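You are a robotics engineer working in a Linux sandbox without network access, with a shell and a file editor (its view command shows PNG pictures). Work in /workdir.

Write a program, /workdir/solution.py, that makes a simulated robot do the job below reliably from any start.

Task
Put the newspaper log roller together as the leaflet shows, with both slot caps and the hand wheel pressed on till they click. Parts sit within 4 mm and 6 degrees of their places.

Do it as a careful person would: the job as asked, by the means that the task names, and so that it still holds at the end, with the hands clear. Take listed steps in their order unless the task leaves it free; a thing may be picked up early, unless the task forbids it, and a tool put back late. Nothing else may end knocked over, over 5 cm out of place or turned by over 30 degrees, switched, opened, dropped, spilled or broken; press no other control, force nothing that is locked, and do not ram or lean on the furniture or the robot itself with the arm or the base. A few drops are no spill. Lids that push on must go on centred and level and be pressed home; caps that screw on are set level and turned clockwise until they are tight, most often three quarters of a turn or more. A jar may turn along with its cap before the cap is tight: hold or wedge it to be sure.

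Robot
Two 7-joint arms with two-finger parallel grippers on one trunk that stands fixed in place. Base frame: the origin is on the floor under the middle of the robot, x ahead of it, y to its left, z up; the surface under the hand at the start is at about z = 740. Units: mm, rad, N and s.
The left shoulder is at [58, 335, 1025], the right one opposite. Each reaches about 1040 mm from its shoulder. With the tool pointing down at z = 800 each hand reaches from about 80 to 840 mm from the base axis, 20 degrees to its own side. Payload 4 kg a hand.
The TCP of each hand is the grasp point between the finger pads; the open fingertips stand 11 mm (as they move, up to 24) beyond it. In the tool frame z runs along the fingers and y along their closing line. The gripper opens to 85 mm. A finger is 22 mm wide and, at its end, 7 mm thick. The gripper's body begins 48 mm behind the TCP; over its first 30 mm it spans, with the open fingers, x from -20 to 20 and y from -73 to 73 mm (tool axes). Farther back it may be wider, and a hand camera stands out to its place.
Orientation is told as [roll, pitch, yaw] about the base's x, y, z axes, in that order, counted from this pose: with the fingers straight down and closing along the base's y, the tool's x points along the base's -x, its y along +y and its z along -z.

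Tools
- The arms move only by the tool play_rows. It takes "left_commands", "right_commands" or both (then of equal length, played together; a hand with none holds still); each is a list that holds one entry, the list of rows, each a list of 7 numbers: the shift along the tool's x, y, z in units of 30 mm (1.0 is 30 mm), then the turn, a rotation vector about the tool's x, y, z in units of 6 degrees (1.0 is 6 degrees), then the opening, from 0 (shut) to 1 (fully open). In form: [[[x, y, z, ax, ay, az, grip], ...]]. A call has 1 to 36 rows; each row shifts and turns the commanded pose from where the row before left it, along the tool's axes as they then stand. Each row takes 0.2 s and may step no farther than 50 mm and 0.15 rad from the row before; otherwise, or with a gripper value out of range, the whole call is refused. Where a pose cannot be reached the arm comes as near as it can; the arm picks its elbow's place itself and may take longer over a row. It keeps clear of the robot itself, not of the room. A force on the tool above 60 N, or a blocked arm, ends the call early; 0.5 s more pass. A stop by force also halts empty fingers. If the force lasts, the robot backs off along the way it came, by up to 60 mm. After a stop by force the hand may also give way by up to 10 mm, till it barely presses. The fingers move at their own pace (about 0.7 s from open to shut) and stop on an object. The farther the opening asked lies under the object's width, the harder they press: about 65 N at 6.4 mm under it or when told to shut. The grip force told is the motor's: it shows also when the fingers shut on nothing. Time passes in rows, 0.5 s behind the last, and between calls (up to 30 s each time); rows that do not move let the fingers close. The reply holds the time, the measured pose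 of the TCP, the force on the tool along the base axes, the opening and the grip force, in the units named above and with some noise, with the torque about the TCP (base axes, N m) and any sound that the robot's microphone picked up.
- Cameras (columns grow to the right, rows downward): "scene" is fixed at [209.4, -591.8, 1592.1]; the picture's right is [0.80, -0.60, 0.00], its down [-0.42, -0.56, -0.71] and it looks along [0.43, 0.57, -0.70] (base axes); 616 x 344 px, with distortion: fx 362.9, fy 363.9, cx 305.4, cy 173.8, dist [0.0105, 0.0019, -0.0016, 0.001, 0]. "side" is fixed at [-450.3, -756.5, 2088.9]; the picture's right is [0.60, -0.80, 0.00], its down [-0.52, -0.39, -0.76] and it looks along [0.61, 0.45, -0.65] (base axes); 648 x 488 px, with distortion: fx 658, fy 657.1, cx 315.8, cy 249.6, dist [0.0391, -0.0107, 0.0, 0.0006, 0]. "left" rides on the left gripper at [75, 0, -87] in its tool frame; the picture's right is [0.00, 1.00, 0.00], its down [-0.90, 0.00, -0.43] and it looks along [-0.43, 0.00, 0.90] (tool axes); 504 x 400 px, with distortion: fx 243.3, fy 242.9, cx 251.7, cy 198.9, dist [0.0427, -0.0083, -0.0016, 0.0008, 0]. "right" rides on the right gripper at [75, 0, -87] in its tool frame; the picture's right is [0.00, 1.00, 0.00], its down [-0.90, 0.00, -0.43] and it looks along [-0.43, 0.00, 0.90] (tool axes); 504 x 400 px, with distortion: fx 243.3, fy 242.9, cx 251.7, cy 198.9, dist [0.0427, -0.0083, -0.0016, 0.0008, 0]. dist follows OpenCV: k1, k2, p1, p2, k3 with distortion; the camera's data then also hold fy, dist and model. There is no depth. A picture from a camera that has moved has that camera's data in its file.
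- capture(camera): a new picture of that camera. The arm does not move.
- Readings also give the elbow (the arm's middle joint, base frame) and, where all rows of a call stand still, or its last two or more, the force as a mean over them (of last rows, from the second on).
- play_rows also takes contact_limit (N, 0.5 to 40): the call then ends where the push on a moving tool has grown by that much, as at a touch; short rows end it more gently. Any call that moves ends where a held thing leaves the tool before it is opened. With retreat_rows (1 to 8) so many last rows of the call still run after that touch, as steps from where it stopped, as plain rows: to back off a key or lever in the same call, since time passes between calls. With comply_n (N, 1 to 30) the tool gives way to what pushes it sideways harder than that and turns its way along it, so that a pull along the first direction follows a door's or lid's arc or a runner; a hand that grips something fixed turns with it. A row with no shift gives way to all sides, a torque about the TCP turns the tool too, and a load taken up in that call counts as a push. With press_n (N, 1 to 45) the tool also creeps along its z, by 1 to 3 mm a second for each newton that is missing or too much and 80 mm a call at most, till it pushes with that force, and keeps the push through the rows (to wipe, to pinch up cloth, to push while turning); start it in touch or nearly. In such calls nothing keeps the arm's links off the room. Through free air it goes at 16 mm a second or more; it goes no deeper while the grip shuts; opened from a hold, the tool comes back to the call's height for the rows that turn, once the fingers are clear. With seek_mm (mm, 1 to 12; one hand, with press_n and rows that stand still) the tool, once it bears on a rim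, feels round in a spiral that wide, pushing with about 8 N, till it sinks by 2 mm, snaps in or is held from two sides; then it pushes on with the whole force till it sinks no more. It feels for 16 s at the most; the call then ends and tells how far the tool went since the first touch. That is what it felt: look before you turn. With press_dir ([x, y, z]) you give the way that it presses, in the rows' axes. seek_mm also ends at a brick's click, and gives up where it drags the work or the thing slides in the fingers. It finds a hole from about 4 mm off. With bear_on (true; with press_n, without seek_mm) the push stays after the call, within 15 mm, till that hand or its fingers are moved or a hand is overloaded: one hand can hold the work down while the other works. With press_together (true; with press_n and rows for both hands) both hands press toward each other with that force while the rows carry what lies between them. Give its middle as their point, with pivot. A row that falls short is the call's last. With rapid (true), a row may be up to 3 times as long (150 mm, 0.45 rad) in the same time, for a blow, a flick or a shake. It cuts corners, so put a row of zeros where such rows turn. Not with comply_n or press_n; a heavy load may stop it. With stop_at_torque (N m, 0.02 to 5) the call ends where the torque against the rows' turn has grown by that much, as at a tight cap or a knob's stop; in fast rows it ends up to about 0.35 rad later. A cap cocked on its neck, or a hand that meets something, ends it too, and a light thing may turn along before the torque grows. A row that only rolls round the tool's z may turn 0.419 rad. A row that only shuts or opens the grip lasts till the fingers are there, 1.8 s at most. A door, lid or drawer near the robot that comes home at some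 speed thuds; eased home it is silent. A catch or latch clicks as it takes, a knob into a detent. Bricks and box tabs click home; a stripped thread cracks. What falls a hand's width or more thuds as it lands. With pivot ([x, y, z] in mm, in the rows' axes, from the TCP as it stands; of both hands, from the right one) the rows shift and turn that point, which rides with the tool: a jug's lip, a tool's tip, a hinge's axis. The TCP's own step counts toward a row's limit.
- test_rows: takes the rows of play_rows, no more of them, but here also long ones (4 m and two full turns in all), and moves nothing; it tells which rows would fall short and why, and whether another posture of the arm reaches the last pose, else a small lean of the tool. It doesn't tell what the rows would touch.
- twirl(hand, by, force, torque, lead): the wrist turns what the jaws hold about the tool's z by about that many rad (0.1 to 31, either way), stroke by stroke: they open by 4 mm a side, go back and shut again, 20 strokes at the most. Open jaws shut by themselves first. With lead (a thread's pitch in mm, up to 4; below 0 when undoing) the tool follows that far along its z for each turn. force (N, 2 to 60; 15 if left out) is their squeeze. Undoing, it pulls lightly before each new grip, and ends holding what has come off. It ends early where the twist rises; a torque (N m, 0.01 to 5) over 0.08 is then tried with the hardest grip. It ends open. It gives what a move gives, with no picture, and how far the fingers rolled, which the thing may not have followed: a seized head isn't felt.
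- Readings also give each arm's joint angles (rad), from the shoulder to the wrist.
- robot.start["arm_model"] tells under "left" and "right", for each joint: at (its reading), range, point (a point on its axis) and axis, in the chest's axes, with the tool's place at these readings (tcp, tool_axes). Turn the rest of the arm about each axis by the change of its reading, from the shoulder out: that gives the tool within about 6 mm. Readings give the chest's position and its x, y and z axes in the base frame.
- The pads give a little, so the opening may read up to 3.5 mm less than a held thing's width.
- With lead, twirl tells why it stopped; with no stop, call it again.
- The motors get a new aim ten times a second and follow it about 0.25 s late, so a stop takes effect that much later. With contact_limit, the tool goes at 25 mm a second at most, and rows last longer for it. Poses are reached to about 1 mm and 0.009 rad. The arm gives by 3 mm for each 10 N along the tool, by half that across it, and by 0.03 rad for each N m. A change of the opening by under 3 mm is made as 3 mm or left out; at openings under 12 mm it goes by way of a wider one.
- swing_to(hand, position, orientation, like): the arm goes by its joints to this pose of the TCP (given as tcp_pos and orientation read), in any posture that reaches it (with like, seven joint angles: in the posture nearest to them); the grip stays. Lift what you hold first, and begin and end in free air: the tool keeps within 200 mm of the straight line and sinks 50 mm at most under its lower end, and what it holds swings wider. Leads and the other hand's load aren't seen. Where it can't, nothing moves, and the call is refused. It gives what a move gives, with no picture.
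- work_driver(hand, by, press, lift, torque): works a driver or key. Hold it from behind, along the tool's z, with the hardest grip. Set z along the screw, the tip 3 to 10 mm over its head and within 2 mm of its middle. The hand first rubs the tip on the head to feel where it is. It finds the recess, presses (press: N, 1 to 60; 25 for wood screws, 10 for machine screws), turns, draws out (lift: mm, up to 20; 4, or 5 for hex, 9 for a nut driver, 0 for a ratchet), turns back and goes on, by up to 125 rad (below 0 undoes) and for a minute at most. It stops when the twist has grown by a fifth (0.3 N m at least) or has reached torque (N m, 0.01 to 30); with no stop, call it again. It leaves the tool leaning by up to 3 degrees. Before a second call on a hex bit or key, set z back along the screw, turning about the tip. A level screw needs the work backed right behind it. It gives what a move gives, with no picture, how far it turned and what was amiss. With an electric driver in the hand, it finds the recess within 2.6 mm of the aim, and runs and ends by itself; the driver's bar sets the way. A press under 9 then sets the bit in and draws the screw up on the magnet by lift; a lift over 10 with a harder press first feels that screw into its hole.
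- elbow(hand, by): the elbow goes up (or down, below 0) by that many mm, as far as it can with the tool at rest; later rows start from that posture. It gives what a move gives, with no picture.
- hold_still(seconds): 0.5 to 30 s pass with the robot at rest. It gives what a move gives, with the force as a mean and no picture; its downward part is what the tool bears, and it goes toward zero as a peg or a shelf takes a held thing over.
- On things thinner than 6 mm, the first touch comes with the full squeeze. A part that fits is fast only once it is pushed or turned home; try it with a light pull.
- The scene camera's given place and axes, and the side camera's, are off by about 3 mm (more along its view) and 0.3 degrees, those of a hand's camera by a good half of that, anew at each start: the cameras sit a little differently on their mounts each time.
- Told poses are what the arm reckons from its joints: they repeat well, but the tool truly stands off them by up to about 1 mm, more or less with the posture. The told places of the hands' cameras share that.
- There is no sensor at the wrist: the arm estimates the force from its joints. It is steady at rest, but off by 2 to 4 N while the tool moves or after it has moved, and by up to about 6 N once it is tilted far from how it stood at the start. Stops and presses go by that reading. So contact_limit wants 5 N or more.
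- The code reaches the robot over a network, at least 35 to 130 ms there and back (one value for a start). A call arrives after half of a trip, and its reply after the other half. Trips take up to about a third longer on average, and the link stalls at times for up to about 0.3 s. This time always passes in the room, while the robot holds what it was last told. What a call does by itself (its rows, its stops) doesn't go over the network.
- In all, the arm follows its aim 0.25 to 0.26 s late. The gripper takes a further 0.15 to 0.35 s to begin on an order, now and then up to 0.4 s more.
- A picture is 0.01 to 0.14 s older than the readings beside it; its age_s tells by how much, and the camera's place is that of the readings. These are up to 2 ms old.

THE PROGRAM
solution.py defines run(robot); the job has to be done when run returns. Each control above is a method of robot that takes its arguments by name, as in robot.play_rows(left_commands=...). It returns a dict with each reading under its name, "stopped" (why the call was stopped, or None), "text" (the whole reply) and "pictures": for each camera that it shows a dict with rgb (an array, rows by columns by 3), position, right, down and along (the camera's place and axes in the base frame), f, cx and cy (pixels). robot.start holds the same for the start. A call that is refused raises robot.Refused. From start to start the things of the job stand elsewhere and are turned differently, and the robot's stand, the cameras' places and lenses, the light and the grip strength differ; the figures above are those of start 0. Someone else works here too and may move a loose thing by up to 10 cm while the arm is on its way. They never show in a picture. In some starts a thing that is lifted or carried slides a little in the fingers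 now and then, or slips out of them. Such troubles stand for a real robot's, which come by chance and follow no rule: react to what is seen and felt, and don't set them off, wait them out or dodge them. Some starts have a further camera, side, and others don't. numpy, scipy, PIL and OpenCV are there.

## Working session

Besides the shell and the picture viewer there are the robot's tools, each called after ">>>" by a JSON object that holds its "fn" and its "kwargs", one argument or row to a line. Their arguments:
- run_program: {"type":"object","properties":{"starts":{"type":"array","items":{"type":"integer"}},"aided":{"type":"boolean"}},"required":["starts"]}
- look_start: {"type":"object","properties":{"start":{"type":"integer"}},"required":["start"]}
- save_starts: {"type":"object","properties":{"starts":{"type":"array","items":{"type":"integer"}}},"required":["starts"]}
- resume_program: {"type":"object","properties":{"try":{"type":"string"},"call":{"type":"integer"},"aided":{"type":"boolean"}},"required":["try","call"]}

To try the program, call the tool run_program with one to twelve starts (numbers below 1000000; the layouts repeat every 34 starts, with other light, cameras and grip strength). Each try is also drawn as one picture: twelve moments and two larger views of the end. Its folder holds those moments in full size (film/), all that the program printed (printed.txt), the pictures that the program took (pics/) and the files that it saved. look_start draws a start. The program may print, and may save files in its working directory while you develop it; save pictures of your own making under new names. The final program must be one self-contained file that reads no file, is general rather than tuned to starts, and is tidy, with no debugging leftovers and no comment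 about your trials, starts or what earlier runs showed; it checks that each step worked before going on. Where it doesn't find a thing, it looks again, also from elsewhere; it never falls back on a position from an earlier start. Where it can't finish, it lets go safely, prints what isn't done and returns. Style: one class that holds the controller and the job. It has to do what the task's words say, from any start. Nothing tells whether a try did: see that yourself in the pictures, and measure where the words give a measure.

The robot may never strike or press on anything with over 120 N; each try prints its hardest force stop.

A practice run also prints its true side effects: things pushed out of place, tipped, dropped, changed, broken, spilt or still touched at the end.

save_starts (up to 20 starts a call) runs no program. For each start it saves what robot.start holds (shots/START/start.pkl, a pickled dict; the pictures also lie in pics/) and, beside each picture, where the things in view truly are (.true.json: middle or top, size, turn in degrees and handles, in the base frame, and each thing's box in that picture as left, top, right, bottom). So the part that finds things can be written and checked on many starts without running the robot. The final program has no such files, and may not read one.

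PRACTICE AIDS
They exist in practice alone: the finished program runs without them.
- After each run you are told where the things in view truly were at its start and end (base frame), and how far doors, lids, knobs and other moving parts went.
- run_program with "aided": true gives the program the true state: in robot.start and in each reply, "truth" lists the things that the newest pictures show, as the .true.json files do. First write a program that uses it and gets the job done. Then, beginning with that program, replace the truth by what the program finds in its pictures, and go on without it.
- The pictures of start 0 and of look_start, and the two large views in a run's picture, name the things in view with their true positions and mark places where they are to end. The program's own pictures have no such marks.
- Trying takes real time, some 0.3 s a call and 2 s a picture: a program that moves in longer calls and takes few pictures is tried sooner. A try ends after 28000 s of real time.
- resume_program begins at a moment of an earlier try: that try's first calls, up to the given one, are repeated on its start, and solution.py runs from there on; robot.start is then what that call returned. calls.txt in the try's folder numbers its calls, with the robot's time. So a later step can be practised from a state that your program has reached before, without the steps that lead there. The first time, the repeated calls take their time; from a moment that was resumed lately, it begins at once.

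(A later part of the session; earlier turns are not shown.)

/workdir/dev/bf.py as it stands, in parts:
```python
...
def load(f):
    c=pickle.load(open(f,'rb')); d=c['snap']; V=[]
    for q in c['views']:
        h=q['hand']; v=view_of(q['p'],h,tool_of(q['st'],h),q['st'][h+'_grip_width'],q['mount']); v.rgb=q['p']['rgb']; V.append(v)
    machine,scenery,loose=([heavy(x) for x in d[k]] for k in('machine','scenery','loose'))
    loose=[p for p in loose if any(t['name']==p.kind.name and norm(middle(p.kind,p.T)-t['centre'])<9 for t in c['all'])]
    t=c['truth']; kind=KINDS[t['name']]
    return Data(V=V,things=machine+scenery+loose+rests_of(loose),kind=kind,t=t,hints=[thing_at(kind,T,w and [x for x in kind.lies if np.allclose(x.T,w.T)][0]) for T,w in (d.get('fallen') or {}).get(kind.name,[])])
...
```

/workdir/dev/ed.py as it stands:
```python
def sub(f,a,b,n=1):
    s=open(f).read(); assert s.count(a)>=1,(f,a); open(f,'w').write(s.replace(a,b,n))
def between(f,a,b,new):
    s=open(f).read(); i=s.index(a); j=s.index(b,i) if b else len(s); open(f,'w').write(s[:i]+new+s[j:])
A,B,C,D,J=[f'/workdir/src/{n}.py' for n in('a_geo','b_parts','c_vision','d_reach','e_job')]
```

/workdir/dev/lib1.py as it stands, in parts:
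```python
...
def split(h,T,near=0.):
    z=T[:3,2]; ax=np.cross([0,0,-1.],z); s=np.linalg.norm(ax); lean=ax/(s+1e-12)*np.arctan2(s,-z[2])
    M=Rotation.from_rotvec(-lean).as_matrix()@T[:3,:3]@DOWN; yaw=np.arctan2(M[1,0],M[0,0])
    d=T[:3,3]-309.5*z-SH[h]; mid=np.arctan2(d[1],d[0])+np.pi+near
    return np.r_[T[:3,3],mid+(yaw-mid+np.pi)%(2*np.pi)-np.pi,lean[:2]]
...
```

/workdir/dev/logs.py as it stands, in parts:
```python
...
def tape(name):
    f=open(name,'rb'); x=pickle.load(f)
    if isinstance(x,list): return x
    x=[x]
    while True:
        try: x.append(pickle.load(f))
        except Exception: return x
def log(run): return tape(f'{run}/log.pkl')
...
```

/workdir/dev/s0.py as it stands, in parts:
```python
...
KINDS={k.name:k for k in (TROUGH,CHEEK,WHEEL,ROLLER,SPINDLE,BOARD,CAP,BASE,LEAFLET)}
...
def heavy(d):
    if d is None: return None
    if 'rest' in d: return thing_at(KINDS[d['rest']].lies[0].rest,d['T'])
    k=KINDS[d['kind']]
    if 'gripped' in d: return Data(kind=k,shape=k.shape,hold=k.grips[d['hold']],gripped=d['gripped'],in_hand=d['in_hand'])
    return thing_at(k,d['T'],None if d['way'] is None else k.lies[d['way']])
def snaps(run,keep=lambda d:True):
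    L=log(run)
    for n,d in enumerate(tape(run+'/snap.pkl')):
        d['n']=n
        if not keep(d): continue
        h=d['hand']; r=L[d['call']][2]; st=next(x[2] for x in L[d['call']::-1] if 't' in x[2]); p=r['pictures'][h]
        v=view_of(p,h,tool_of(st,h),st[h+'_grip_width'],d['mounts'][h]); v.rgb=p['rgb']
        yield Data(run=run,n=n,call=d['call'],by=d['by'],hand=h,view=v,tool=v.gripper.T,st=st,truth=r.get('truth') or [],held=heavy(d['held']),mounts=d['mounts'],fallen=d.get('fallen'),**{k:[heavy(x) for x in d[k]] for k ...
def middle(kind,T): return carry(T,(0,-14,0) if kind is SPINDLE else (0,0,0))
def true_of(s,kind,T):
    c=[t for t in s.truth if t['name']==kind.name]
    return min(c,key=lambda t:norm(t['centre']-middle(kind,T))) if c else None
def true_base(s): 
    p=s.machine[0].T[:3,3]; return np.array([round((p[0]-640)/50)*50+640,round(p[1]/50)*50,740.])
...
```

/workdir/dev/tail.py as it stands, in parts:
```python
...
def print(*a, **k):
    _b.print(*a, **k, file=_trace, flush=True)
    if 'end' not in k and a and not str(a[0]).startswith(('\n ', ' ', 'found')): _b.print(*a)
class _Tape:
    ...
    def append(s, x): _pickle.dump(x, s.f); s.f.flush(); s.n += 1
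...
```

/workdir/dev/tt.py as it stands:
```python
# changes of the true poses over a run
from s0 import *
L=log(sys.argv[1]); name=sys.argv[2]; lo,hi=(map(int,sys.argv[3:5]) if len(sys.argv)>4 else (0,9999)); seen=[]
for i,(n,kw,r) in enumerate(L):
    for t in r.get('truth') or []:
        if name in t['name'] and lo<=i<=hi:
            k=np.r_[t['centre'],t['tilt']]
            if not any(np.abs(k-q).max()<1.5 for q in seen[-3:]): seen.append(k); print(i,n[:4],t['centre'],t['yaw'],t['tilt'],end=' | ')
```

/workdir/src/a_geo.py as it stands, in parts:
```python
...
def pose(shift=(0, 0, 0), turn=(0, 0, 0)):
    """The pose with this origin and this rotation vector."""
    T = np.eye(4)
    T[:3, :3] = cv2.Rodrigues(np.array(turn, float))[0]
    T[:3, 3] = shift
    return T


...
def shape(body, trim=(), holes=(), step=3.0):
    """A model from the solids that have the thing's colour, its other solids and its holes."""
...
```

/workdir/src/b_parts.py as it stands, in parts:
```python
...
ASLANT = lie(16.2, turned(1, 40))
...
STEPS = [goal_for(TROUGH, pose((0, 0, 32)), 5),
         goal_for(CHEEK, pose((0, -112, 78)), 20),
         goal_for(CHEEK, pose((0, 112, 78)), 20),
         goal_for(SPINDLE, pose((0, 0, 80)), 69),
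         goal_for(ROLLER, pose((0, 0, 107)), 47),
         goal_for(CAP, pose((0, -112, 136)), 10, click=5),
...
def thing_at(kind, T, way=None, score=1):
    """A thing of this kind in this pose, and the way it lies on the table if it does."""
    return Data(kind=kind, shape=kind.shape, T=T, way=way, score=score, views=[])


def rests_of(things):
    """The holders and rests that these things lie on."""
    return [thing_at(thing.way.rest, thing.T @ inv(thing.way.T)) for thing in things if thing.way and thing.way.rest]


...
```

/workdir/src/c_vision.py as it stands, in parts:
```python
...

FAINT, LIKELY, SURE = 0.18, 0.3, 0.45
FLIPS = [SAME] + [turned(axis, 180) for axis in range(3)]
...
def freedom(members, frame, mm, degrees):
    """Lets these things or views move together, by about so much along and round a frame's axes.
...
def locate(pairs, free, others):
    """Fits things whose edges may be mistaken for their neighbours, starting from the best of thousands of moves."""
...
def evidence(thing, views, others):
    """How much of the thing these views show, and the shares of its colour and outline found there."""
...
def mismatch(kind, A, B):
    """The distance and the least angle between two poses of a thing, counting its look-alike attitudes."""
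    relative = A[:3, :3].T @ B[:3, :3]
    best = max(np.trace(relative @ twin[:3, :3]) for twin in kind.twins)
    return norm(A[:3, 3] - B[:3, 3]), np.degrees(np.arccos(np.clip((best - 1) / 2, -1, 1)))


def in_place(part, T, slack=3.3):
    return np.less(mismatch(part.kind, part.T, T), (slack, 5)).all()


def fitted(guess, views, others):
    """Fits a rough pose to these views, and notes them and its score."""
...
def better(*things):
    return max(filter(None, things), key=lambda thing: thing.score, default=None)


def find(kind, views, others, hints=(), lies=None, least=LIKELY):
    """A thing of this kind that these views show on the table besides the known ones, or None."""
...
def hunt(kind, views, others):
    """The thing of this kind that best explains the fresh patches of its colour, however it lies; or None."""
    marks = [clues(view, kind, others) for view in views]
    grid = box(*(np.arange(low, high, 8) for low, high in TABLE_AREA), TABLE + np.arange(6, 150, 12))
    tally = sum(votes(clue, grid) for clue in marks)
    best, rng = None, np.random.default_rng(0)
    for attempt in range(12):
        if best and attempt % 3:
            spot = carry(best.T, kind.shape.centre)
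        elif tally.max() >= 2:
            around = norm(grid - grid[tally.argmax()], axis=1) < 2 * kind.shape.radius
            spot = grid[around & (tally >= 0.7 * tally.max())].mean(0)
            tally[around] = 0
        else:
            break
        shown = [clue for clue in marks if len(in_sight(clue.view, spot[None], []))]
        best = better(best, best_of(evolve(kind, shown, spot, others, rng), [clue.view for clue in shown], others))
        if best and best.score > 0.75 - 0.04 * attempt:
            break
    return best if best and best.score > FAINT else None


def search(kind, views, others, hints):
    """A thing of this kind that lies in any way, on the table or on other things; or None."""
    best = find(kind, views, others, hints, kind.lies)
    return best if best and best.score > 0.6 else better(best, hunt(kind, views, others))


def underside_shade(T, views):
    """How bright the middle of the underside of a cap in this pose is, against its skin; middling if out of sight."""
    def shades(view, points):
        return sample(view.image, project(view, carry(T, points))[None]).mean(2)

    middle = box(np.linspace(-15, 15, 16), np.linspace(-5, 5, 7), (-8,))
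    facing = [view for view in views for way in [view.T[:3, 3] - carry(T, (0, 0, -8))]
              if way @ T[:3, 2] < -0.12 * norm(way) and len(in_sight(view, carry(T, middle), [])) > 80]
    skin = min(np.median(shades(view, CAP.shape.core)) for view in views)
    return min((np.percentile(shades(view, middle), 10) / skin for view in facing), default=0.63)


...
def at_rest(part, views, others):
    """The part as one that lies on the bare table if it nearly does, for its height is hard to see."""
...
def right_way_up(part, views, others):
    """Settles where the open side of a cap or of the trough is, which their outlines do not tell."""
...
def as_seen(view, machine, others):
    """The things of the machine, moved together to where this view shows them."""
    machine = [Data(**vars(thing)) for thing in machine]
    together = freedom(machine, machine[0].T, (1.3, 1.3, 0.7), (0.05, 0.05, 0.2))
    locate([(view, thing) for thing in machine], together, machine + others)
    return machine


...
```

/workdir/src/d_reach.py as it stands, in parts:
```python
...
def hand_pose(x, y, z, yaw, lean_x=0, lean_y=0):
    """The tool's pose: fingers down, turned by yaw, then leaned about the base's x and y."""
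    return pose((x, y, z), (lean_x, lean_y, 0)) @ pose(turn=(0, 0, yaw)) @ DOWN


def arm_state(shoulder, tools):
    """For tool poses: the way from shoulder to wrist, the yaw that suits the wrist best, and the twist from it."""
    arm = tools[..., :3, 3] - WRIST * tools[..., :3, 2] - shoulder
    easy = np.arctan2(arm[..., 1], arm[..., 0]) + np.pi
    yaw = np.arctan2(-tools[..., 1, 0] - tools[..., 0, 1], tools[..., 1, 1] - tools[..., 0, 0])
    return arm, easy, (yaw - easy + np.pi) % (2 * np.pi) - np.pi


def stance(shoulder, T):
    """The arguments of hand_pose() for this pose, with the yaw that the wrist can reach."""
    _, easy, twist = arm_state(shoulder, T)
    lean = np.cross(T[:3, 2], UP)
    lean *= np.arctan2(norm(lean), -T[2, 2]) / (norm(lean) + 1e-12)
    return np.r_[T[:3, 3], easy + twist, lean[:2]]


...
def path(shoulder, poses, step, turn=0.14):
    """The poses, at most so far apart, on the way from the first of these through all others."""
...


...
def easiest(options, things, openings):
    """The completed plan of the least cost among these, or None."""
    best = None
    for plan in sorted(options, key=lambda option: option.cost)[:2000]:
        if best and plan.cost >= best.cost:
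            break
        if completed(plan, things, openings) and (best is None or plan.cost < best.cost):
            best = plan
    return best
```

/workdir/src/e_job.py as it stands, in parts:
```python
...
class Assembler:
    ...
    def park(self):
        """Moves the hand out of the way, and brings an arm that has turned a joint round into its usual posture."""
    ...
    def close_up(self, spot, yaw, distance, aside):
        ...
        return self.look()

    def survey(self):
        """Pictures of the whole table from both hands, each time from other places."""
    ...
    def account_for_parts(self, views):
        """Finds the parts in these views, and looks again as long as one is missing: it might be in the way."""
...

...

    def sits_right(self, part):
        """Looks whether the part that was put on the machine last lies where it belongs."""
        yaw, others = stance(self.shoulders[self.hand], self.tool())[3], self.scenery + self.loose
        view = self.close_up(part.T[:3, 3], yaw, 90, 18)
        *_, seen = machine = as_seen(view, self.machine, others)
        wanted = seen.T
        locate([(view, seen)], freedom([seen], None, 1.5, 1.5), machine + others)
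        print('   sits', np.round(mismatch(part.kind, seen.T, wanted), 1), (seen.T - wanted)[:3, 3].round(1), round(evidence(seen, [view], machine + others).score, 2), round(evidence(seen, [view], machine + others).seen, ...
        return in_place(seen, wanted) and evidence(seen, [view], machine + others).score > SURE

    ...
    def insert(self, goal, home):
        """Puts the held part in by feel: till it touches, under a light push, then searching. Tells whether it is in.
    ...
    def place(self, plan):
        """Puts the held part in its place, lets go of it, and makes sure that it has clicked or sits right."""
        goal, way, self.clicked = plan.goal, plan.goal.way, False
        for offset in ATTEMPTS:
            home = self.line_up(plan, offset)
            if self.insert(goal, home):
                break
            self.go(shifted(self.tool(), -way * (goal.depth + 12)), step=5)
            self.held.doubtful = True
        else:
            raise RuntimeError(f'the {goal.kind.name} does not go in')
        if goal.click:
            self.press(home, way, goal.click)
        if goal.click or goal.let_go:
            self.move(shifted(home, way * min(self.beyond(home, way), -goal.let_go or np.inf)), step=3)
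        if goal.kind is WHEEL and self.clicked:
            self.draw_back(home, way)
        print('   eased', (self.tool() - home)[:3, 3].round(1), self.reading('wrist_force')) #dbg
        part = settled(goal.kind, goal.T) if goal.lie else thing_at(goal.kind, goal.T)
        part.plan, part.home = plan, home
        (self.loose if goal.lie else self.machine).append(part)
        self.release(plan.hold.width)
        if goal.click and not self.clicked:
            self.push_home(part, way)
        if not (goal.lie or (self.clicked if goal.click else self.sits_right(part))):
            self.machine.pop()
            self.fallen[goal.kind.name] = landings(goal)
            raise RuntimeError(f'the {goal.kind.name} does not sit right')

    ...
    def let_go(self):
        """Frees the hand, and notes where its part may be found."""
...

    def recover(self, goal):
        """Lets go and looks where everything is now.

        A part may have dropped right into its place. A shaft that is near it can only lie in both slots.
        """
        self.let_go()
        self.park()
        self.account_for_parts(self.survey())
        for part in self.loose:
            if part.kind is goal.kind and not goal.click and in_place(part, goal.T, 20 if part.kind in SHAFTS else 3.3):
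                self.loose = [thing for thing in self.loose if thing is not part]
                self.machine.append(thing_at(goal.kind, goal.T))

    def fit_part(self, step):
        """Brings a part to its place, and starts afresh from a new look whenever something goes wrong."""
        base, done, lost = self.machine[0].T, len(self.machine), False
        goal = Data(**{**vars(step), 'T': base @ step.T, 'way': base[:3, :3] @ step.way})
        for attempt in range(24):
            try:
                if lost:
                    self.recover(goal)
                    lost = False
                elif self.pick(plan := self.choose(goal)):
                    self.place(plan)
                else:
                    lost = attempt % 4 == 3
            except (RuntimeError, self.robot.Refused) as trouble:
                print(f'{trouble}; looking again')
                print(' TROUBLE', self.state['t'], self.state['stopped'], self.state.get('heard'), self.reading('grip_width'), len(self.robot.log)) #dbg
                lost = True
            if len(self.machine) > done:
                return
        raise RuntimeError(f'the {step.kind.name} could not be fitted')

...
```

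>>> {"fn": "run_program", "kwargs": {
  "starts": [111,112,113,114,115],
  "aided": true
}}

```text
start 111: the program ran to its end; ended at 588 s after 318 calls; force stops 0; side effects: none; picture: runs/031_start111/film.png
truly, at the start (base frame, mm): side cheek middle [691.0, 362.0, 808.0], turned -84.0 degrees; side cheek middle [696.0, 310.0, 808.0], turned -84.0 degrees; water trough middle [454.0, -69.0, 754.0], turned 70.0 degrees; feed board middle [355.0, 114.0, 746.0], turned 94.0 degrees; winding spindle middle [546.0, -327.0, 759.0], turned -96.0 degrees; pressure roller middle [528.0, -381.0, 764.0], turned -96.0 degrees; slot cap middle [465.0, 347.0, 748.0], turned 14.0 degrees; slot cap middle [697.0, 241.0, 748.0], turned -19.0 degrees; hand wheel middle [735.0, -419.0, 772.0], turned -4.0 degrees; shaft rest middle [531.0, -353.0, 752.0], turned -96.0 degrees; cheek holder middle [694.0, 336.0, 753.0], turned -84.0 degrees
truly, at the end (base frame, mm): side cheek middle [640.0, 13.0, 818.0], turned -90.0 degrees; side cheek middle [640.0, -212.0, 818.0], turned -90.0 degrees; water trough middle [640.0, -99.0, 772.0], turned 90.0 degrees; feed board middle [580.0, -100.0, 809.0], turned 90.0 degrees; winding spindle middle [640.0, -113.0, 820.0], turned 180.0 degrees; pressure roller middle [639.0, -99.0, 846.0], turned 0.0 degrees; slot cap middle [640.0, 13.0, 876.0], turned 90.0 degrees; slot cap middle [640.0, -212.0, 876.0], turned -90.0 degrees; hand wheel middle [639.0, -250.0, 820.0], turned 0.0 degrees; shaft rest middle [531.0, -351.0, 752.0], turned -96.0 degrees
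the feed board has left the fingers; looking again
The log roller is put together.
cpu 45.8 calls 319 pictures 78 MB 319

start 112: the program ran to its end; ended at 625 s after 323 calls; force stops 0; side effects: none; picture: runs/031_start112/film.png
truly, at the start (base frame, mm): side cheek middle [734.0, 444.0, 808.0], turned -76.0 degrees; side cheek middle [746.0, 393.0, 808.0], turned -76.0 degrees; water trough middle [499.0, 171.0, 754.0], turned -169.0 degrees; feed board middle [508.0, 431.0, 746.0], turned 11.0 degrees; winding spindle middle [709.0, -217.0, 759.0], turned -96.0 degrees; pressure roller middle [690.0, -272.0, 764.0], turned -96.0 degrees; slot cap middle [518.0, -82.0, 748.0], turned -113.0 degrees; slot cap middle [504.0, 264.0, 748.0], turned 90.0 degrees; hand wheel middle [737.0, -397.0, 772.0], turned 30.0 degrees; shaft rest middle [693.0, -244.0, 752.0], turned -96.0 degrees; wheel rest middle [741.0, -403.0, 749.0], turned -60.0 degrees
truly, at the end (base frame, mm): side cheek middle [690.0, 112.0, 818.0], turned -90.0 degrees; side cheek middle [690.0, -112.0, 818.0], turned -90.0 degrees; water trough middle [690.0, -1.0, 772.0], turned -90.0 degrees; feed board middle [636.0, 1.0, 818.0], turned -85.0 degrees; winding spindle middle [690.0, -14.0, 820.0], turned -180.0 degrees; pressure roller middle [690.0, 0.0, 846.0], turned 0.0 degrees; slot cap middle [690.0, -112.0, 876.0], turned -90.0 degrees; slot cap middle [690.0, 112.0, 876.0], turned 90.0 degrees; hand wheel middle [691.0, -151.0, 820.0], turned 0.0 degrees
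the feed board has left the fingers; looking again
The log roller is put together.
cpu 59.8 calls 324 pictures 84 MB 406

start 113: the program ran to its end; ended at 724 s after 385 calls; force stops 0; side effects: none; picture: runs/031_start113/film.png
truly, at the start (base frame, mm): side cheek middle [723.0, 485.0, 808.0], turned -68.0 degrees; side cheek middle [742.0, 437.0, 808.0], turned -68.0 degrees; water trough middle [598.0, 263.0, 754.0], turned 14.0 degrees; feed board middle [656.0, 348.0, 746.0], turned -2.0 degrees; winding spindle middle [597.0, -147.0, 759.0], turned -95.0 degrees; pressure roller middle [579.0, -201.0, 764.0], turned -95.0 degrees; slot cap middle [435.0, 52.0, 748.0], turned 176.0 degrees; slot cap middle [621.0, 469.0, 748.0], turned -44.0 degrees; hand wheel middle [694.0, -287.0, 772.0], turned 23.0 degrees; shaft rest middle [582.0, -173.0, 752.0], turned -95.0 degrees; cheek holder middle [733.0, 461.0, 753.0], turned -68.0 degrees; wheel rest middle [696.0, -294.0, 749.0], turned -67.0 degrees
truly, at the end (base frame, mm): side cheek middle [640.0, 162.0, 818.0], turned -90.0 degrees; side cheek middle [640.0, -62.0, 818.0], turned -90.0 degrees; water trough middle [641.0, 50.0, 772.0], turned -90.0 degrees; feed board middle [580.0, 50.0, 809.0], turned -90.0 degrees; winding spindle middle [640.0, 37.0, 820.0], turned -180.0 degrees; pressure roller middle [640.0, 51.0, 846.0], turned 0.0 degrees; slot cap middle [640.0, -62.0, 876.0], turned 90.0 degrees; slot cap middle [640.0, 162.0, 876.0], turned -90.0 degrees; hand wheel middle [640.0, -100.0, 820.0], turned 0.0 degrees
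the feed board has left the fingers; looking again
The log roller is put together.
cpu 107.6 calls 386 pictures 106 MB 400

start 114: the program ran to its end; ended at 644 s after 355 calls; force stops 0; side effects: none; picture: runs/031_start114/film.png
truly, at the start (base frame, mm): side cheek middle [735.0, 427.0, 808.0], turned -108.0 degrees; side cheek middle [719.0, 378.0, 808.0], turned -108.0 degrees; water trough middle [759.0, 104.0, 754.0], turned -94.0 degrees; feed board middle [581.0, 429.0, 746.0], turned -112.0 degrees; winding spindle middle [589.0, -219.0, 759.0], turned -84.0 degrees; pressure roller middle [582.0, -276.0, 764.0], turned -84.0 degrees; slot cap middle [665.0, 256.0, 748.0], turned -160.0 degrees; slot cap middle [434.0, 351.0, 748.0], turned 153.0 degrees; hand wheel middle [674.0, -387.0, 772.0], turned 28.0 degrees; shaft rest middle [579.0, -249.0, 752.0], turned -84.0 degrees; cheek holder middle [727.0, 402.0, 753.0], turned -108.0 degrees
truly, at the end (base frame, mm): side cheek middle [640.0, 112.0, 818.0], turned -90.0 degrees; side cheek middle [640.0, -112.0, 818.0], turned -90.0 degrees; water trough middle [641.0, 0.0, 772.0], turned -90.0 degrees; feed board middle [580.0, 0.0, 809.0], turned 90.0 degrees; winding spindle middle [640.0, -14.0, 820.0], turned -180.0 degrees; pressure roller middle [640.0, 0.0, 846.0], turned 0.0 degrees; slot cap middle [640.0, -112.0, 876.0], turned -90.0 degrees; slot cap middle [640.0, 113.0, 876.0], turned 90.0 degrees; hand wheel middle [640.0, -151.0, 820.0], turned 0.0 degrees
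the feed board has left the fingers; looking again
The log roller is put together.
cpu 60.7 calls 356 pictures 89 MB 379

start 115: the program ran to its end; ended at 680 s after 365 calls; force stops 0; side effects: none; picture: runs/031_start115/film.png
truly, at the start (base frame, mm): side cheek middle [703.0, 381.0, 808.0], turned -82.0 degrees; side cheek middle [710.0, 329.0, 808.0], turned -82.0 degrees; water trough middle [686.0, 191.0, 754.0], turned -14.0 degrees; feed board middle [810.0, 360.0, 746.0], turned -81.0 degrees; winding spindle middle [647.0, -260.0, 759.0], turned -104.0 degrees; pressure roller middle [621.0, -312.0, 764.0], turned -104.0 degrees; slot cap middle [541.0, 63.0, 748.0], turned 36.0 degrees; slot cap middle [548.0, 349.0, 748.0], turned 112.0 degrees; hand wheel middle [629.0, -445.0, 772.0], turned 1.0 degrees; shaft rest middle [628.0, -284.0, 752.0], turned -104.0 degrees; cheek holder middle [706.0, 355.0, 753.0], turned -82.0 degrees; wheel rest middle [629.0, -452.0, 749.0], turned -89.0 degrees
truly, at the end (base frame, mm): side cheek middle [690.0, 62.0, 818.0], turned -90.0 degrees; side cheek middle [690.0, -162.0, 818.0], turned -90.0 degrees; water trough middle [690.0, -50.0, 772.0], turned -90.0 degrees; feed board middle [630.0, -50.0, 809.0], turned -90.0 degrees; winding spindle middle [690.0, -63.0, 820.0], turned -180.0 degrees; pressure roller middle [690.0, -50.0, 846.0], turned 0.0 degrees; slot cap middle [690.0, -163.0, 876.0], turned -90.0 degrees; slot cap middle [690.0, 62.0, 876.0], turned 90.0 degrees; hand wheel middle [691.0, -200.0, 820.0], turned 0.0 degrees; wheel rest middle [630.0, -452.0, 749.0], turned -89.0 degrees
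the feed board has left the fingers; looking again
the feed board is no longer where it was; looking again
The log roller is put together.
cpu 128.8 calls 366 pictures 90 MB 385
```

```bash
cd /workdir
for s in 112 113 115; do echo == $s; sed -n '/feed board [lr]/,/hand wheel [lr]/p' runs/031_start$s/trace.txt | grep -v '^$' | cut -c1-170; python3 dev/tt.py runs/031_start$s "feed board" | cut -c1-900; echo; done
```

```text
== 112
  354 feed board left 6.0 36 62 [  0. -12. -22.] [0. 0. 1.] skew 0 
   seen 1.0 1.0 [0.6 0. ]   seen 1.0 1.0 [0.  0.1]
   load [ 0.8 -1.  -0.4] [0.3 0.1 0. ] 0.97 drift [-0.  -1.1  0.3]
   load [ 0.7 -0.6 -0.3] [ 0.2  0.2 -0.1] 0.99 drift [-0.1 -1.  -0.1] DROPPED feed board hover
the feed board has left the fingers; looking again
 TROUBLE 380.9 None None 43.9 201
found [('wheel', [738.0, -399.0, 772.0], 0, 0.86)]
found [('wheel', [738.0, -398.0, 772.0], 0, 0.91), ('board', [633.0, -0.0, 809.0], None, 0.44)]
  526 hand wheel right 3.4 52 78 [ 0. -8. -9.] [0. 0. 1.] skew 0 
0 star [508.0, 431.0, 746.0] 11.0 0 | 193 play [509.0, 430.0, 771.0] 11.0 0 | 194 play [621.0, 0.0, 856.0] -90.0 0 | 196 play [617.0, 0.0, 830.0] -90.0 0 | 198 play [630.0, -1.0, 830.0] -90.0 1 | 199 play [630.0, 0.0, 846.0] -89.0 0 | 200 play [636.0, 1.0, 818.0] -85.0 7 | 

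== 113
  313 feed board left 4.6 36 62 [  0. -12. -22.] [0. 0. 1.] skew 0 
   seen 0.99 0.99 [0.6 0. ]   seen 0.99 0.99 [0.1 0. ]
   load [ 0.2 -0.1  1. ] [ 0.  -0.1 -0. ] 0.99 drift [-0.3 -1.7  0.8]
   load [-0.2 -0.3  1.5] [ 0.1  0.  -0. ] 0.99 drift [ 0.1 -1.9  0.4] DROPPED feed board hover
the feed board has left the fingers; looking again
 TROUBLE 335.5 None None 44.9 191
found [('wheel', [695.0, -287.0, 772.0], 0, 0.94)]
found [('wheel', [694.0, -287.0, 772.0], 0, 0.92), ('board', [599.0, 56.0, 773.0], None, 0.71)]
  471 feed board right 31.7 12 30 [32. -0.  0.] [-1.  0.  0.] skew 24 STOPOVER
   seen 0.83 0.79 [0.8 1. ]   seen 0.75 0.91 [2.7 3.9]
   load [ 2.1  0.  -1.4] [-0.  -3.4  0.2] 0.91 drift [ 0.  0. -0.]
   load [ 1.5  0.  -0.3] [-0.  -2.4  0.2] 0.94 drift [ 0.  0. -0.]
   load [ 2.   0.2 -1.3] [-0.1 -3.1  0.2] 0.94 drift [ 0.  0. -0.]
   inserted True [-0.1  0.1  2.7] [1.6, -0.1, 2.0] None
   eased [-0.1  0.1  2.7] [1.6, -0.1, 2.0]
  544 feed board right 3.6 36 62 [  0. -12. -22.] [0. 0. 1.] skew 0 
   seen 0.99 0.99 [8.2 2.8]found [('wheel', [694.0, -287.0, 772.0], 0, 0.91), ('board', [377.0, 87.0, 746.0], 0, 0.98)]
  597 feed board right 3.6 36 62 [  0. -12. -22.] [0. 0. 1.] skew 0 
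   seen 1.0 1.0 [0.4 0.1]   seen 1.0 0.99 [0.1 0. ]
   load [-1.3  0.4  0.1] [-0.1 -0.   0. ] 0.99 drift [ 0.4 -0.3  1. ]
   load [-1.2  0.2  0.8] [-0.1  0.1  0. ] 0.99 drift [ 0.1 -0.6  0.9]
   inserted False [-0.3  0.1  8.9] [0.0, -2.0, 0.0] None
   eased [-0.1  0.2  9.4] [-0.2, -2.1, -0.1]
   sits [1.5 1.1] [-0.8  0.   1.3] 0.96 0.96
  635 hand wheel right 2.9 52 78 [ 0. -7.  9.] [ 0. -0. -1.] skew 0 
0 star [656.0, 348.0, 746.0] -2.0 0 | 183 play [655.0, 348.0, 771.0] -2.0 0 | 184 play [567.0, 52.0, 854.0] -90.0 0 | 186 play [568.0, 50.0, 831.0] -90.0 1 | 188 play [580.0, 49.0, 832.0] -90.0 1 | 189 play [581.0, 48.0, 839.0] -92.0 1 | 190 play [601.0, 57.0, 776.0] -91.0 90 | 265 play [598.0, 57.0, 777.0] -90.0 77 | 266 play [601.0, 57.0, 798.0] -90.0 71 | 267 play [378.0, 82.0, 797.0] -151.0 145 | 269 play [378.0, 83.0, 771.0] -154.0 145 | 274 play [378.0, 83.0, 757.0] -152.0 143 | 275 play [378.0, 83.0, 755.0] -152.0 147 | 276 play [376.0, 87.0, 746.0] -153.0 180 | 316 play [376.0, 87.0, 771.0] -153.0 180 | 317 play [569.0, 49.0, 856.0] -90.0 180 | 319 play [569.0, 51.0, 833.0] -90.0 180 | 321 play [579.0, 50.0, 833.0] -90.0 180 | 322 play [580.0, 50.0, 819.0] -90.0 180 | 324 play [580.0, 50.0, 809.0] -90.0 180 | 

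== 115
  327 feed board left 9.7 36 62 [  0. -12.  22.] [ 0. -0. -1.] skew 8 
   seen 1.0 1.0 [5.1 0.5]   seen 1.0 1.0 [0.4 0.2]
   load [-0.  -2.1  0.6] [-8.3 -0.  -0.1] 1.0 drift [-2.7 -2.  -0.5]
   load [ 0.  -1.8  0.7] [-8.4  0.  -0.2] 1.0 drift [-3.2 -1.9 -0.4] DROPPED feed board hover
the feed board has left the fingers; looking again
 TROUBLE 354.1 None None 44.4 198
found [('wheel', [631.0, -445.0, 772.0], 0, 0.91), ('board', [647.0, -50.0, 773.0], None, 0.51)]
  430 feed board right 15.4 12 24 [ 32. -30.   0.] [-1.  0.  0.] skew 12 STOPOVER
   seen 0.79 0.82 [6.1 1.3]   seen 0.87 0.99 [1. 2.]
   load [ 0.8 -0.  -0.8] [-0.  -2.8  0. ] 1.0 drift [-0.2 -1.2 -0.7]
   load [ 1.2 -0.3 -2.5] [ 0.1 -3.9 -0.2] 0.99 drift [ 0.  -1.4 -0.6]
   load [ 1.2 -0.2 -2.4] [ 0.  -3.4 -0.1] 1.0 drift [ 0.2 -1.7 -0.5]
   inserted True [1.3 0.9 3.3] [-0.8, 0.0, -2.8] None
   eased [1.3 0.9 3.3] [-0.8, 0.0, -2.8]
  489 feed board right 3.7 36 62 [  0. -12. -22.] [0. 0. 1.] skew 0 
the feed board is no longer where it was; looking again
 TROUBLE 493.5 None None 62.0 258
found [('wheel', [632.0, -444.0, 772.0], 0, 0.82), ('board', [433.0, -4.0, 746.0], 0, 0.79)]
  544 feed board right 3.6 36 62 [  0. -12. -22.] [0. 0. 1.] skew 0 
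   seen 1.0 1.0 [2.6 0.3]   seen 0.99 0.99 [0.6 0.1]
   load [-0.7 -0.4  1.7] [ 0.1  0.1 -0.1] 1.0 drift [-2.3 -1.8 -0.6]
   load [-0.9 -0.8  0.8] [ 0.3 -0.1 -0.1] 1.0 drift [-2.4 -1.9 -0.5]
   inserted False [-0.5  0.2  9.2] [0.7, -0.3, -0.3] None
   eased [-0.5  0.2  9.2] [0.4, -0.4, -0.2]
   sits [0.4 0.2] [-0.4  0.   0.2] 0.99 0.96
  582 hand wheel right 3.4 52 78 [ 0. -8. -9.] [0. 0. 1.] skew 0 
0 star [810.0, 360.0, 746.0] -81.0 0 | 190 play [810.0, 360.0, 771.0] -81.0 0 | 191 play [619.0, -47.0, 856.0] -90.0 8 | 193 play [619.0, -51.0, 831.0] -90.0 0 | 195 play [630.0, -50.0, 831.0] -90.0 0 | 196 play [630.0, -49.0, 849.0] -89.0 0 | 197 play [646.0, -55.0, 776.0] -90.0 90 | 241 play [648.0, -55.0, 777.0] -90.0 77 | 242 play [646.0, -55.0, 800.0] -90.0 75 | 243 play [418.0, 3.0, 799.0] -120.0 42 | 245 play [422.0, 1.0, 772.0] -118.0 42 | 247 play [423.0, 0.0, 770.0] -117.0 42 | 250 play [424.0, 0.0, 758.0] -118.0 40 | 251 play [424.0, -1.0, 755.0] -118.0 36 | 252 play [431.0, -5.0, 746.0] -122.0 0 | 295 play [431.0, -5.0, 771.0] -122.0 0 | 296 play [620.0, -50.0, 856.0] -90.0 0 | 298 play [617.0, -50.0, 832.0] -89.0 1 | 300 play [630.0, -50.0, 831.0] -90.0 1 | 301 play [630.0, -50.0, 818.0] -90.0 1 | 303 play [630.0, -50.0, 809.0] -90.0 0 | 
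```

```bash
cd /workdir && python3 dev/mkf.py 031 && cat > dev/mkc.py <<'E'
# collects the four close-ups of a fallen part into closes/
from s0 import *
import os
os.makedirs('closes',exist_ok=True)
for r in sorted(r for a in sys.argv[1:] for r in glob.glob(f'runs/{a}*')):
    try: D=tape(r+'/snap.pkl'); G=[n for n in range(1,len(D)-3) if all(d['by']=='close_up' for d in D[n:n+4]) and (D[n-1]['by']!='close_up')]; L=G and log(r)
    except Exception as e: continue
    done=[]
    for n in G:
        d=D[n]; p=d['loose'][-1]; kind=KINDS[p['kind']]
        truth={(t['name'],tuple(t['centre'])):t for k in range(n,n+4) for t in L[D[k]['call']][2].get('truth') or []}
        c=[t for t in truth.values() if t['name']==kind.name and norm(middle(kind,p['T'])-t['centre'])<60]
        if not c: continue
        t=min(c,key=lambda t:norm(middle(kind,p['T'])-t['centre'])); key=(t['name'],tuple(np.round(np.array(t['centre'])/6)))
        if done.count(key)>=2: continue
        done.append(key)
        views=[dict(p=L[q['call']][2]['pictures'][q['hand']],hand=q['hand'],st={a:b for a,b in next(x[2] for x in L[q['call']::-1] if 't' in x[2]).items() if a not in('pictures','truth','arm_model')},mount=q['mounts'][q['hand']]) for q in D[n:n+4]]
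        pickle.dump(dict(views=views,snap={**d,'loose':d['loose'][:-1]},rough=p,truth=t,all=list(truth.values())),open(f"closes/{r[5:]}_{d['call']}_{kind.name.split()[1]}.pkl",'wb'))
E
python3 dev/mkc.py 02 03; ls closes | wc -l; cat > dev/bc.py <<'E'
# benchmark of the close-up stage of the search for a fallen part
from bf import *
def loadc(f):
    c=load(f); raw=pickle.load(open(f,'rb')); c.rough=heavy(raw['rough']); d=raw['snap']; M,S,P=([heavy(x) for x in d[k]] for k in('machine','scenery','loose')); c.things=M+S+P+rests_of(P); c.base=M[0].T; return c
def one(f):
    c=loadc(f); t0=time.process_time(); kind=c.kind
    b=s0.search(kind,c.V,c.things,[thing_at(kind,c.rough.T,c.rough.way)])
    if b: b=s0.right_way_up(s0.at_rest(b,c.V,c.things),c.V,c.things)
    e=norm(middle(kind,b.T)-c.t['centre']) if b else 999
    return f[7:-4],c.t['centre'],c.t['tilt'],e,b.score if b else 0,time.process_time()-t0
if __name__=='__main__':
    cv2.setNumThreads(1)
    F=sorted(f for a in (sys.argv[1:] or ['']) for f in glob.glob(f'closes/*{a}*'))
    R=mp.Pool(2).map(one,F,1)
    for r in R:
        if r[3]>3.5 or r[4]<.6 or len(F)<12: print('%s %s t%s err %.1f score %.2f cpu %.1f'%r)
    print(len(R),'ok',sum(r[3]<=3.5 for r in R),'mean score %.3f cpu %.1f'%(np.mean([r[4] for r in R]),np.mean([r[5] for r in R])))
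E
time python3 dev/bc.py; grep -h "sits" runs/0[23]*/trace.txt | wc -l
```

```text
120
024_start22_131_spindle [565.0, -237.0, 759.0] t90 err 1.6 score 0.56 cpu 19.1
024_start22_432_cap [627.0, 322.0, 749.0] t90 err 1.1 score 0.58 cpu 1.1
024_start22_477_cap [636.0, 186.0, 749.0] t90 err 2.1 score 0.55 cpu 1.5
025_start21_274_spindle [640.0, -13.0, 820.0] t90 err 7.2 score 0.60 cpu 15.8
025_start21_64_trough [644.0, -4.0, 778.0] t0 err 3.7 score 0.68 cpu 5.2
025_start22_173_spindle [640.0, -14.0, 820.0] t90 err 4.4 score 0.72 cpu 1.4
025_start22_292_cap [468.0, 31.0, 749.0] t90 err 1.0 score 0.52 cpu 1.4
025_start22_368_cap [629.0, 198.0, 749.0] t90 err 1.7 score 0.53 cpu 1.3
025_start22_438_board [483.0, 170.0, 746.0] t0 err 2.5 score 0.54 cpu 6.6
025_start3_178_cheek [503.0, -31.0, 756.0] t99 err 3.6 score 0.62 cpu 3.7
025_start7_108_cheek [771.0, 529.0, 808.0] t0 err 0.4 score 0.54 cpu 2.5
025_start7_155_cheek [652.0, 232.0, 818.0] t0 err 0.7 score 0.58 cpu 7.7
027_start39_306_cap [587.0, -70.0, 758.0] t27 err 10.4 score 0.65 cpu 1.3
027_start46_303_cheek [667.0, 137.0, 781.0] t72 err 15.0 score 0.38 cpu 7.8
027_start46_407_cheek [667.0, 137.0, 781.0] t72 err 14.0 score 0.39 cpu 7.9
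028_start47_301_spindle [691.0, -63.0, 820.0] t90 err 6.0 score 0.49 cpu 24.2
028_start48_225_spindle [627.0, -29.0, 836.0] t59 err 2.4 score 0.57 cpu 20.2
028_start48_301_spindle [643.0, 29.0, 838.0] t58 err 6.0 score 0.77 cpu 1.4
028_start48_373_roller [700.0, -61.0, 810.0] t123 err 1.5 score 0.58 cpu 10.5
028_start48_641_wheel [640.0, -177.0, 756.0] t180 err 0.4 score 0.54 cpu 11.0
028_start48_751_wheel [641.0, -182.0, 760.0] t171 err 0.4 score 0.52 cpu 9.8
028_start48_836_wheel [648.0, -192.0, 761.0] t168 err 2.5 score 0.49 cpu 4.0
028_start48_924_wheel [646.0, -184.0, 756.0] t180 err 0.7 score 0.52 cpu 11.8
028_start48_961_wheel [646.0, -184.0, 756.0] t180 err 2.5 score 0.51 cpu 10.7
028_start50_1176_wheel [636.0, -199.0, 760.0] t171 err 4.8 score 0.51 cpu 4.1
028_start50_850_wheel [641.0, -211.0, 761.0] t167 err 2.8 score 0.58 cpu 3.6
028_start53_323_spindle [554.0, -8.0, 751.0] t90 err 0.5 score 0.58 cpu 14.6
028_start53_379_spindle [689.0, -12.0, 820.0] t90 err 5.0 score 0.70 cpu 1.4
028_start54_226_spindle [483.0, 2.0, 751.0] t90 err 2.1 score 0.56 cpu 21.7
029_start103_277_board [593.0, 2.0, 804.0] t6 err 1.0 score 0.51 cpu 10.5
031_start112_261_board [636.0, 1.0, 818.0] t7 err 9.2 score 0.44 cpu 4.8
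031_start115_228_board [646.0, -55.0, 776.0] t90 err 6.2 score 0.51 cpu 3.2
120 ok 107 mean score 0.689 cpu 2.8
385
real	2m59.825s
user	5m54.286s
sys	0m1.694s
```

```bash
cd /workdir && python3 - <<'E'
import sys; sys.path.insert(0,'dev')
from ed import *
between(C,"def search(","def underside_shade",'''def polished(rough, views, others):
    """The thing in whichever pose within a finger's width of this one its edges suit best."""
    levers = np.sqrt((rough.shape.extent ** 2).sum() - rough.shape.extent ** 2) / 2
    best = fitted(thing_at(rough.kind, rough.T), views, others)
    for mm in (7, 5, 3):
        moved = thing_at(best.kind, best.T)
        locate([(view, moved) for view in views], freedom([moved], None, mm, np.degrees(mm / levers)), others)
        best = better(best, fitted(moved, views, others))
    return best


def search(kind, views, others, hints):
    """A thing of this kind that lies in any way, on the table or on other things; or None."""
    best = find(kind, views, others, hints, kind.lies)
    if best and best.way and best.score > 0.6:
        return best
    options = [*hints, best, hunt(kind, views, others)]
    best = better(best, *(polished(rough, views, others) for rough in options if rough and not rough.way))
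    return best if best and best.score > FAINT else None


''')
sub(C,"    return best if best and best.score > FAINT else None\n\n\ndef polished","    return best\n\n\ndef polished")
E
time python3 dev/bc.py
```

```text
024_start22_131_spindle [565.0, -237.0, 759.0] t90 err 4.8 score 0.60 cpu 19.3
024_start22_432_cap [627.0, 322.0, 749.0] t90 err 1.1 score 0.58 cpu 1.0
024_start22_477_cap [636.0, 186.0, 749.0] t90 err 2.1 score 0.55 cpu 1.3
025_start19_369_board [654.0, 512.0, 746.0] t0 err 3.0 score 0.58 cpu 3.5
025_start21_117_trough [641.0, -4.0, 778.0] t0 err 4.7 score 0.69 cpu 15.1
025_start21_274_spindle [640.0, -13.0, 820.0] t90 err 6.9 score 0.64 cpu 19.8
025_start21_64_trough [644.0, -4.0, 778.0] t0 err 5.2 score 0.70 cpu 10.7
025_start22_173_spindle [640.0, -14.0, 820.0] t90 err 5.0 score 0.72 cpu 14.2
025_start22_292_cap [468.0, 31.0, 749.0] t90 err 1.0 score 0.52 cpu 1.3
025_start22_368_cap [629.0, 198.0, 749.0] t90 err 1.7 score 0.53 cpu 1.3
025_start22_438_board [483.0, 170.0, 746.0] t0 err 2.5 score 0.54 cpu 8.3
025_start7_108_cheek [771.0, 529.0, 808.0] t0 err 0.4 score 0.54 cpu 3.5
025_start7_155_cheek [652.0, 232.0, 818.0] t0 err 0.6 score 0.58 cpu 11.5
027_start39_306_cap [587.0, -70.0, 758.0] t27 err 10.4 score 0.65 cpu 1.5
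027_start46_303_cheek [667.0, 137.0, 781.0] t72 err 15.4 score 0.38 cpu 11.3
027_start46_407_cheek [667.0, 137.0, 781.0] t72 err 1.5 score 0.44 cpu 11.8
028_start48_225_spindle [627.0, -29.0, 836.0] t59 err 2.8 score 0.58 cpu 24.8
028_start48_301_spindle [643.0, 29.0, 838.0] t58 err 6.0 score 0.77 cpu 18.1
028_start48_641_wheel [640.0, -177.0, 756.0] t180 err 0.6 score 0.55 cpu 11.5
028_start48_751_wheel [641.0, -182.0, 760.0] t171 err 0.5 score 0.53 cpu 10.0
028_start48_836_wheel [648.0, -192.0, 761.0] t168 err 0.9 score 0.54 cpu 5.3
028_start48_924_wheel [646.0, -184.0, 756.0] t180 err 0.8 score 0.52 cpu 11.3
028_start48_961_wheel [646.0, -184.0, 756.0] t180 err 1.3 score 0.50 cpu 10.7
028_start53_323_spindle [554.0, -8.0, 751.0] t90 err 0.4 score 0.58 cpu 14.3
028_start53_379_spindle [689.0, -12.0, 820.0] t90 err 5.0 score 0.70 cpu 11.6
028_start53_460_roller [745.0, -61.0, 813.0] t124 err 3.7 score 0.71 cpu 12.0
031_start115_228_board [646.0, -55.0, 776.0] t90 err 4.1 score 0.61 cpu 13.2
120 ok 109 mean score 0.704 cpu 5.8
real	5m55.357s
user	11m42.514s
sys	0m2.189s
```

```bash
cd /workdir && cat > dev/f8.py <<'E'
# sits_right: narrow and wide fits against the truth
from s0 import *
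import multiprocessing as mp
def one(r):
  out=[]
  try: D=tape(r+'/snap.pkl'); S=list(snaps(r,lambda d:d['by']=='close_up' and D[d['n']-1]['by']=='measure_load' and len(d['machine'])>len(D[d['n']-1]['machine'])))
  except Exception as e: return []
  for s in S:
    others=s.scenery+s.loose; k=s.machine[-1].kind
    *_,seen=machine=as_seen(s.view,s.machine,others); wanted=seen.T; locate([(s.view,seen)],freedom([seen],None,1.5,1.5),machine+others)
    t=true_of(s,k,wanted)
    if not t: continue
    e=evidence(seen,[s.view],machine+others); w=polished(seen,[s.view],machine[:-1]+others); ew=evidence(w,[s.view],machine[:-1]+others)
    out.append((k.name,r[5:8]+r[14:],norm(t['centre']-middle(k,pose(true_base(s))@STEPS[len(machine)-2].T)),*mismatch(k,seen.T,wanted),e.score,ew.score,mismatch(k,w.T,wanted)[0]))
  return out
cv2.setNumThreads(1)
R=sum(mp.Pool(2).map(one,sorted(r for a in sys.argv[1:] for r in glob.glob(f'runs/{a}*')),1),[]); pickle.dump(R,open('/tmp/sits.pkl','wb'))
for k in sorted({r[0] for r in R}):
    A=np.array([r[2:] for r in R if r[0]==k and r[2]<3.5]); print(k,len(A),'off max',A[:,1:3].max(0),'score',np.percentile(A[:,3],[0,5,50]).round(2).tolist(),'ratio',np.percentile(A[:,3]/A[:,4],[0,5,50]).round(2).tolist())
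    for r in R:
        if r[0]==k and (r[2]>=3.5 or r[5]<.55 or r[3]>3): print('    %s true %.1f off %.1f %.1f score %.2f wide %.2f at %.1f'%r[1:])
E
time python3 dev/f8.py 025 026 027 028 029 031
```

```text
feed board 32 off max [2.1 2.3] score [0.84, 0.86, 0.97] ratio [0.92, 0.93, 1.0]
pressure roller 35 off max [1.8 1.6] score [0.78, 0.8, 0.9] ratio [0.93, 0.96, 1.0]
side cheek 75 off max [2.  1.4] score [0.78, 0.82, 0.94] ratio [0.9, 0.98, 1.01]
water trough 38 off max [0.9 0.6] score [0.93, 0.93, 0.99] ratio [0.98, 0.99, 1.0]
winding spindle 32 off max [1.9 0.8] score [0.74, 0.75, 0.8] ratio [0.79, 0.87, 0.98]
    02848 true 46.7 off 3.5 3.0 score 0.23 wide 0.25 at 6.4
    02848 true 26.0 off 2.0 0.5 score 0.34 wide 0.35 at 3.2
    02850 true 27.0 off 1.4 0.6 score 0.35 wide 0.36 at 2.6
real	1m37.848s
user	3m10.712s
sys	0m2.013s
```

```bash
cd /workdir && python3 - <<'E'
import sys; sys.path.insert(0,'dev')
from ed import *
sub(C,"FAINT, LIKELY, SURE = 0.18, 0.3, 0.45","FAINT, LIKELY, SURE, PLAIN = 0.18, 0.3, 0.45, 0.6")
sub(C,"    if best and best.way and best.score > 0.6:","    if best and best.way and best.score > 0.75:")
between(J,"    def sits_right(","        *_, seen = machine",'''    def sits_right(self, yaw):
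        """Looks whether the part that was put on the machine last lies where it belongs."""
        view, others = self.close_up(self.machine[-1].T[:3, 3], yaw, 90, 18), self.scenery + self.loose
''')
sub(J,"np.round(mismatch(part.kind, seen.T, wanted), 1), (seen.T","np.round(mismatch(seen.kind, seen.T, wanted), 1), (seen.T")
sub(J,"evidence(seen, [view], machine + others).score > SURE","evidence(seen, [view], machine + others).score > PLAIN")
sub(J,"self.sits_right(part))):","self.sits_right(stance(plan.shoulder, home)[3]))):")
between(J,"    def recover(","    def fit_part(",'''    def recover(self, goal):
        """Lets go and looks where everything is now. A part may have dropped right into its place."""
        self.let_go()
        self.park()
        self.account_for_parts(self.survey())
        near = [part for part in self.loose if part.kind is goal.kind and in_place(part, goal.T, 20)]
        if near and not goal.click:
            self.loose = [part for part in self.loose if part is not near[0]]
            self.machine.append(thing_at(goal.kind, goal.T))
            sits = False
            try:
                sits = self.sits_right(-np.pi / 2 if self.hand == 'left' else np.pi / 2)
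            finally:
                if not sits:
                    self.machine.pop()
                    self.loose.append(near[0])

''')
E
python3 - <<'E'
import sys; sys.path.insert(0,'/workdir/dev')
import os; os.chdir('/workdir')
from s0 import *
for h,s in(('left',1),('right',-1)):
    for b in((640,-100),(690,100),(640,100),(690,-100)):
        for dy in(-112,112):
            sh=np.array([58,s*335,1025.]); print(h,b,dy,[round(float(arm_state(sh,hand_pose(b[0],b[1]+dy,900,y))[2]),2) for y in(np.pi/2,-np.pi/2)],end=' | ')
    print()
E
```

```text
left (640, -100) -112 [-0.82, 2.33] | left (640, -100) 112 [-1.06, 2.08] | left (690, 100) -112 [-1.07, 2.07] | left (690, 100) 112 [-1.38, 1.76] | left (640, 100) -112 [-1.03, 2.11] | left (640, 100) 112 [-1.36, 1.78] | left (690, -100) -112 [-0.86, 2.28] | left (690, -100) 112 [-1.1, 2.04] | 
right (640, -100) -112 [-1.78, 1.36] | right (640, -100) 112 [-2.11, 1.03] | right (690, 100) -112 [-2.04, 1.1] | right (690, 100) 112 [-2.28, 0.86] | right (640, 100) -112 [-2.08, 1.06] | right (640, 100) 112 [-2.33, 0.82] | right (690, -100) -112 [-1.76, 1.38] | right (690, -100) 112 [-2.07, 1.07] | 
```

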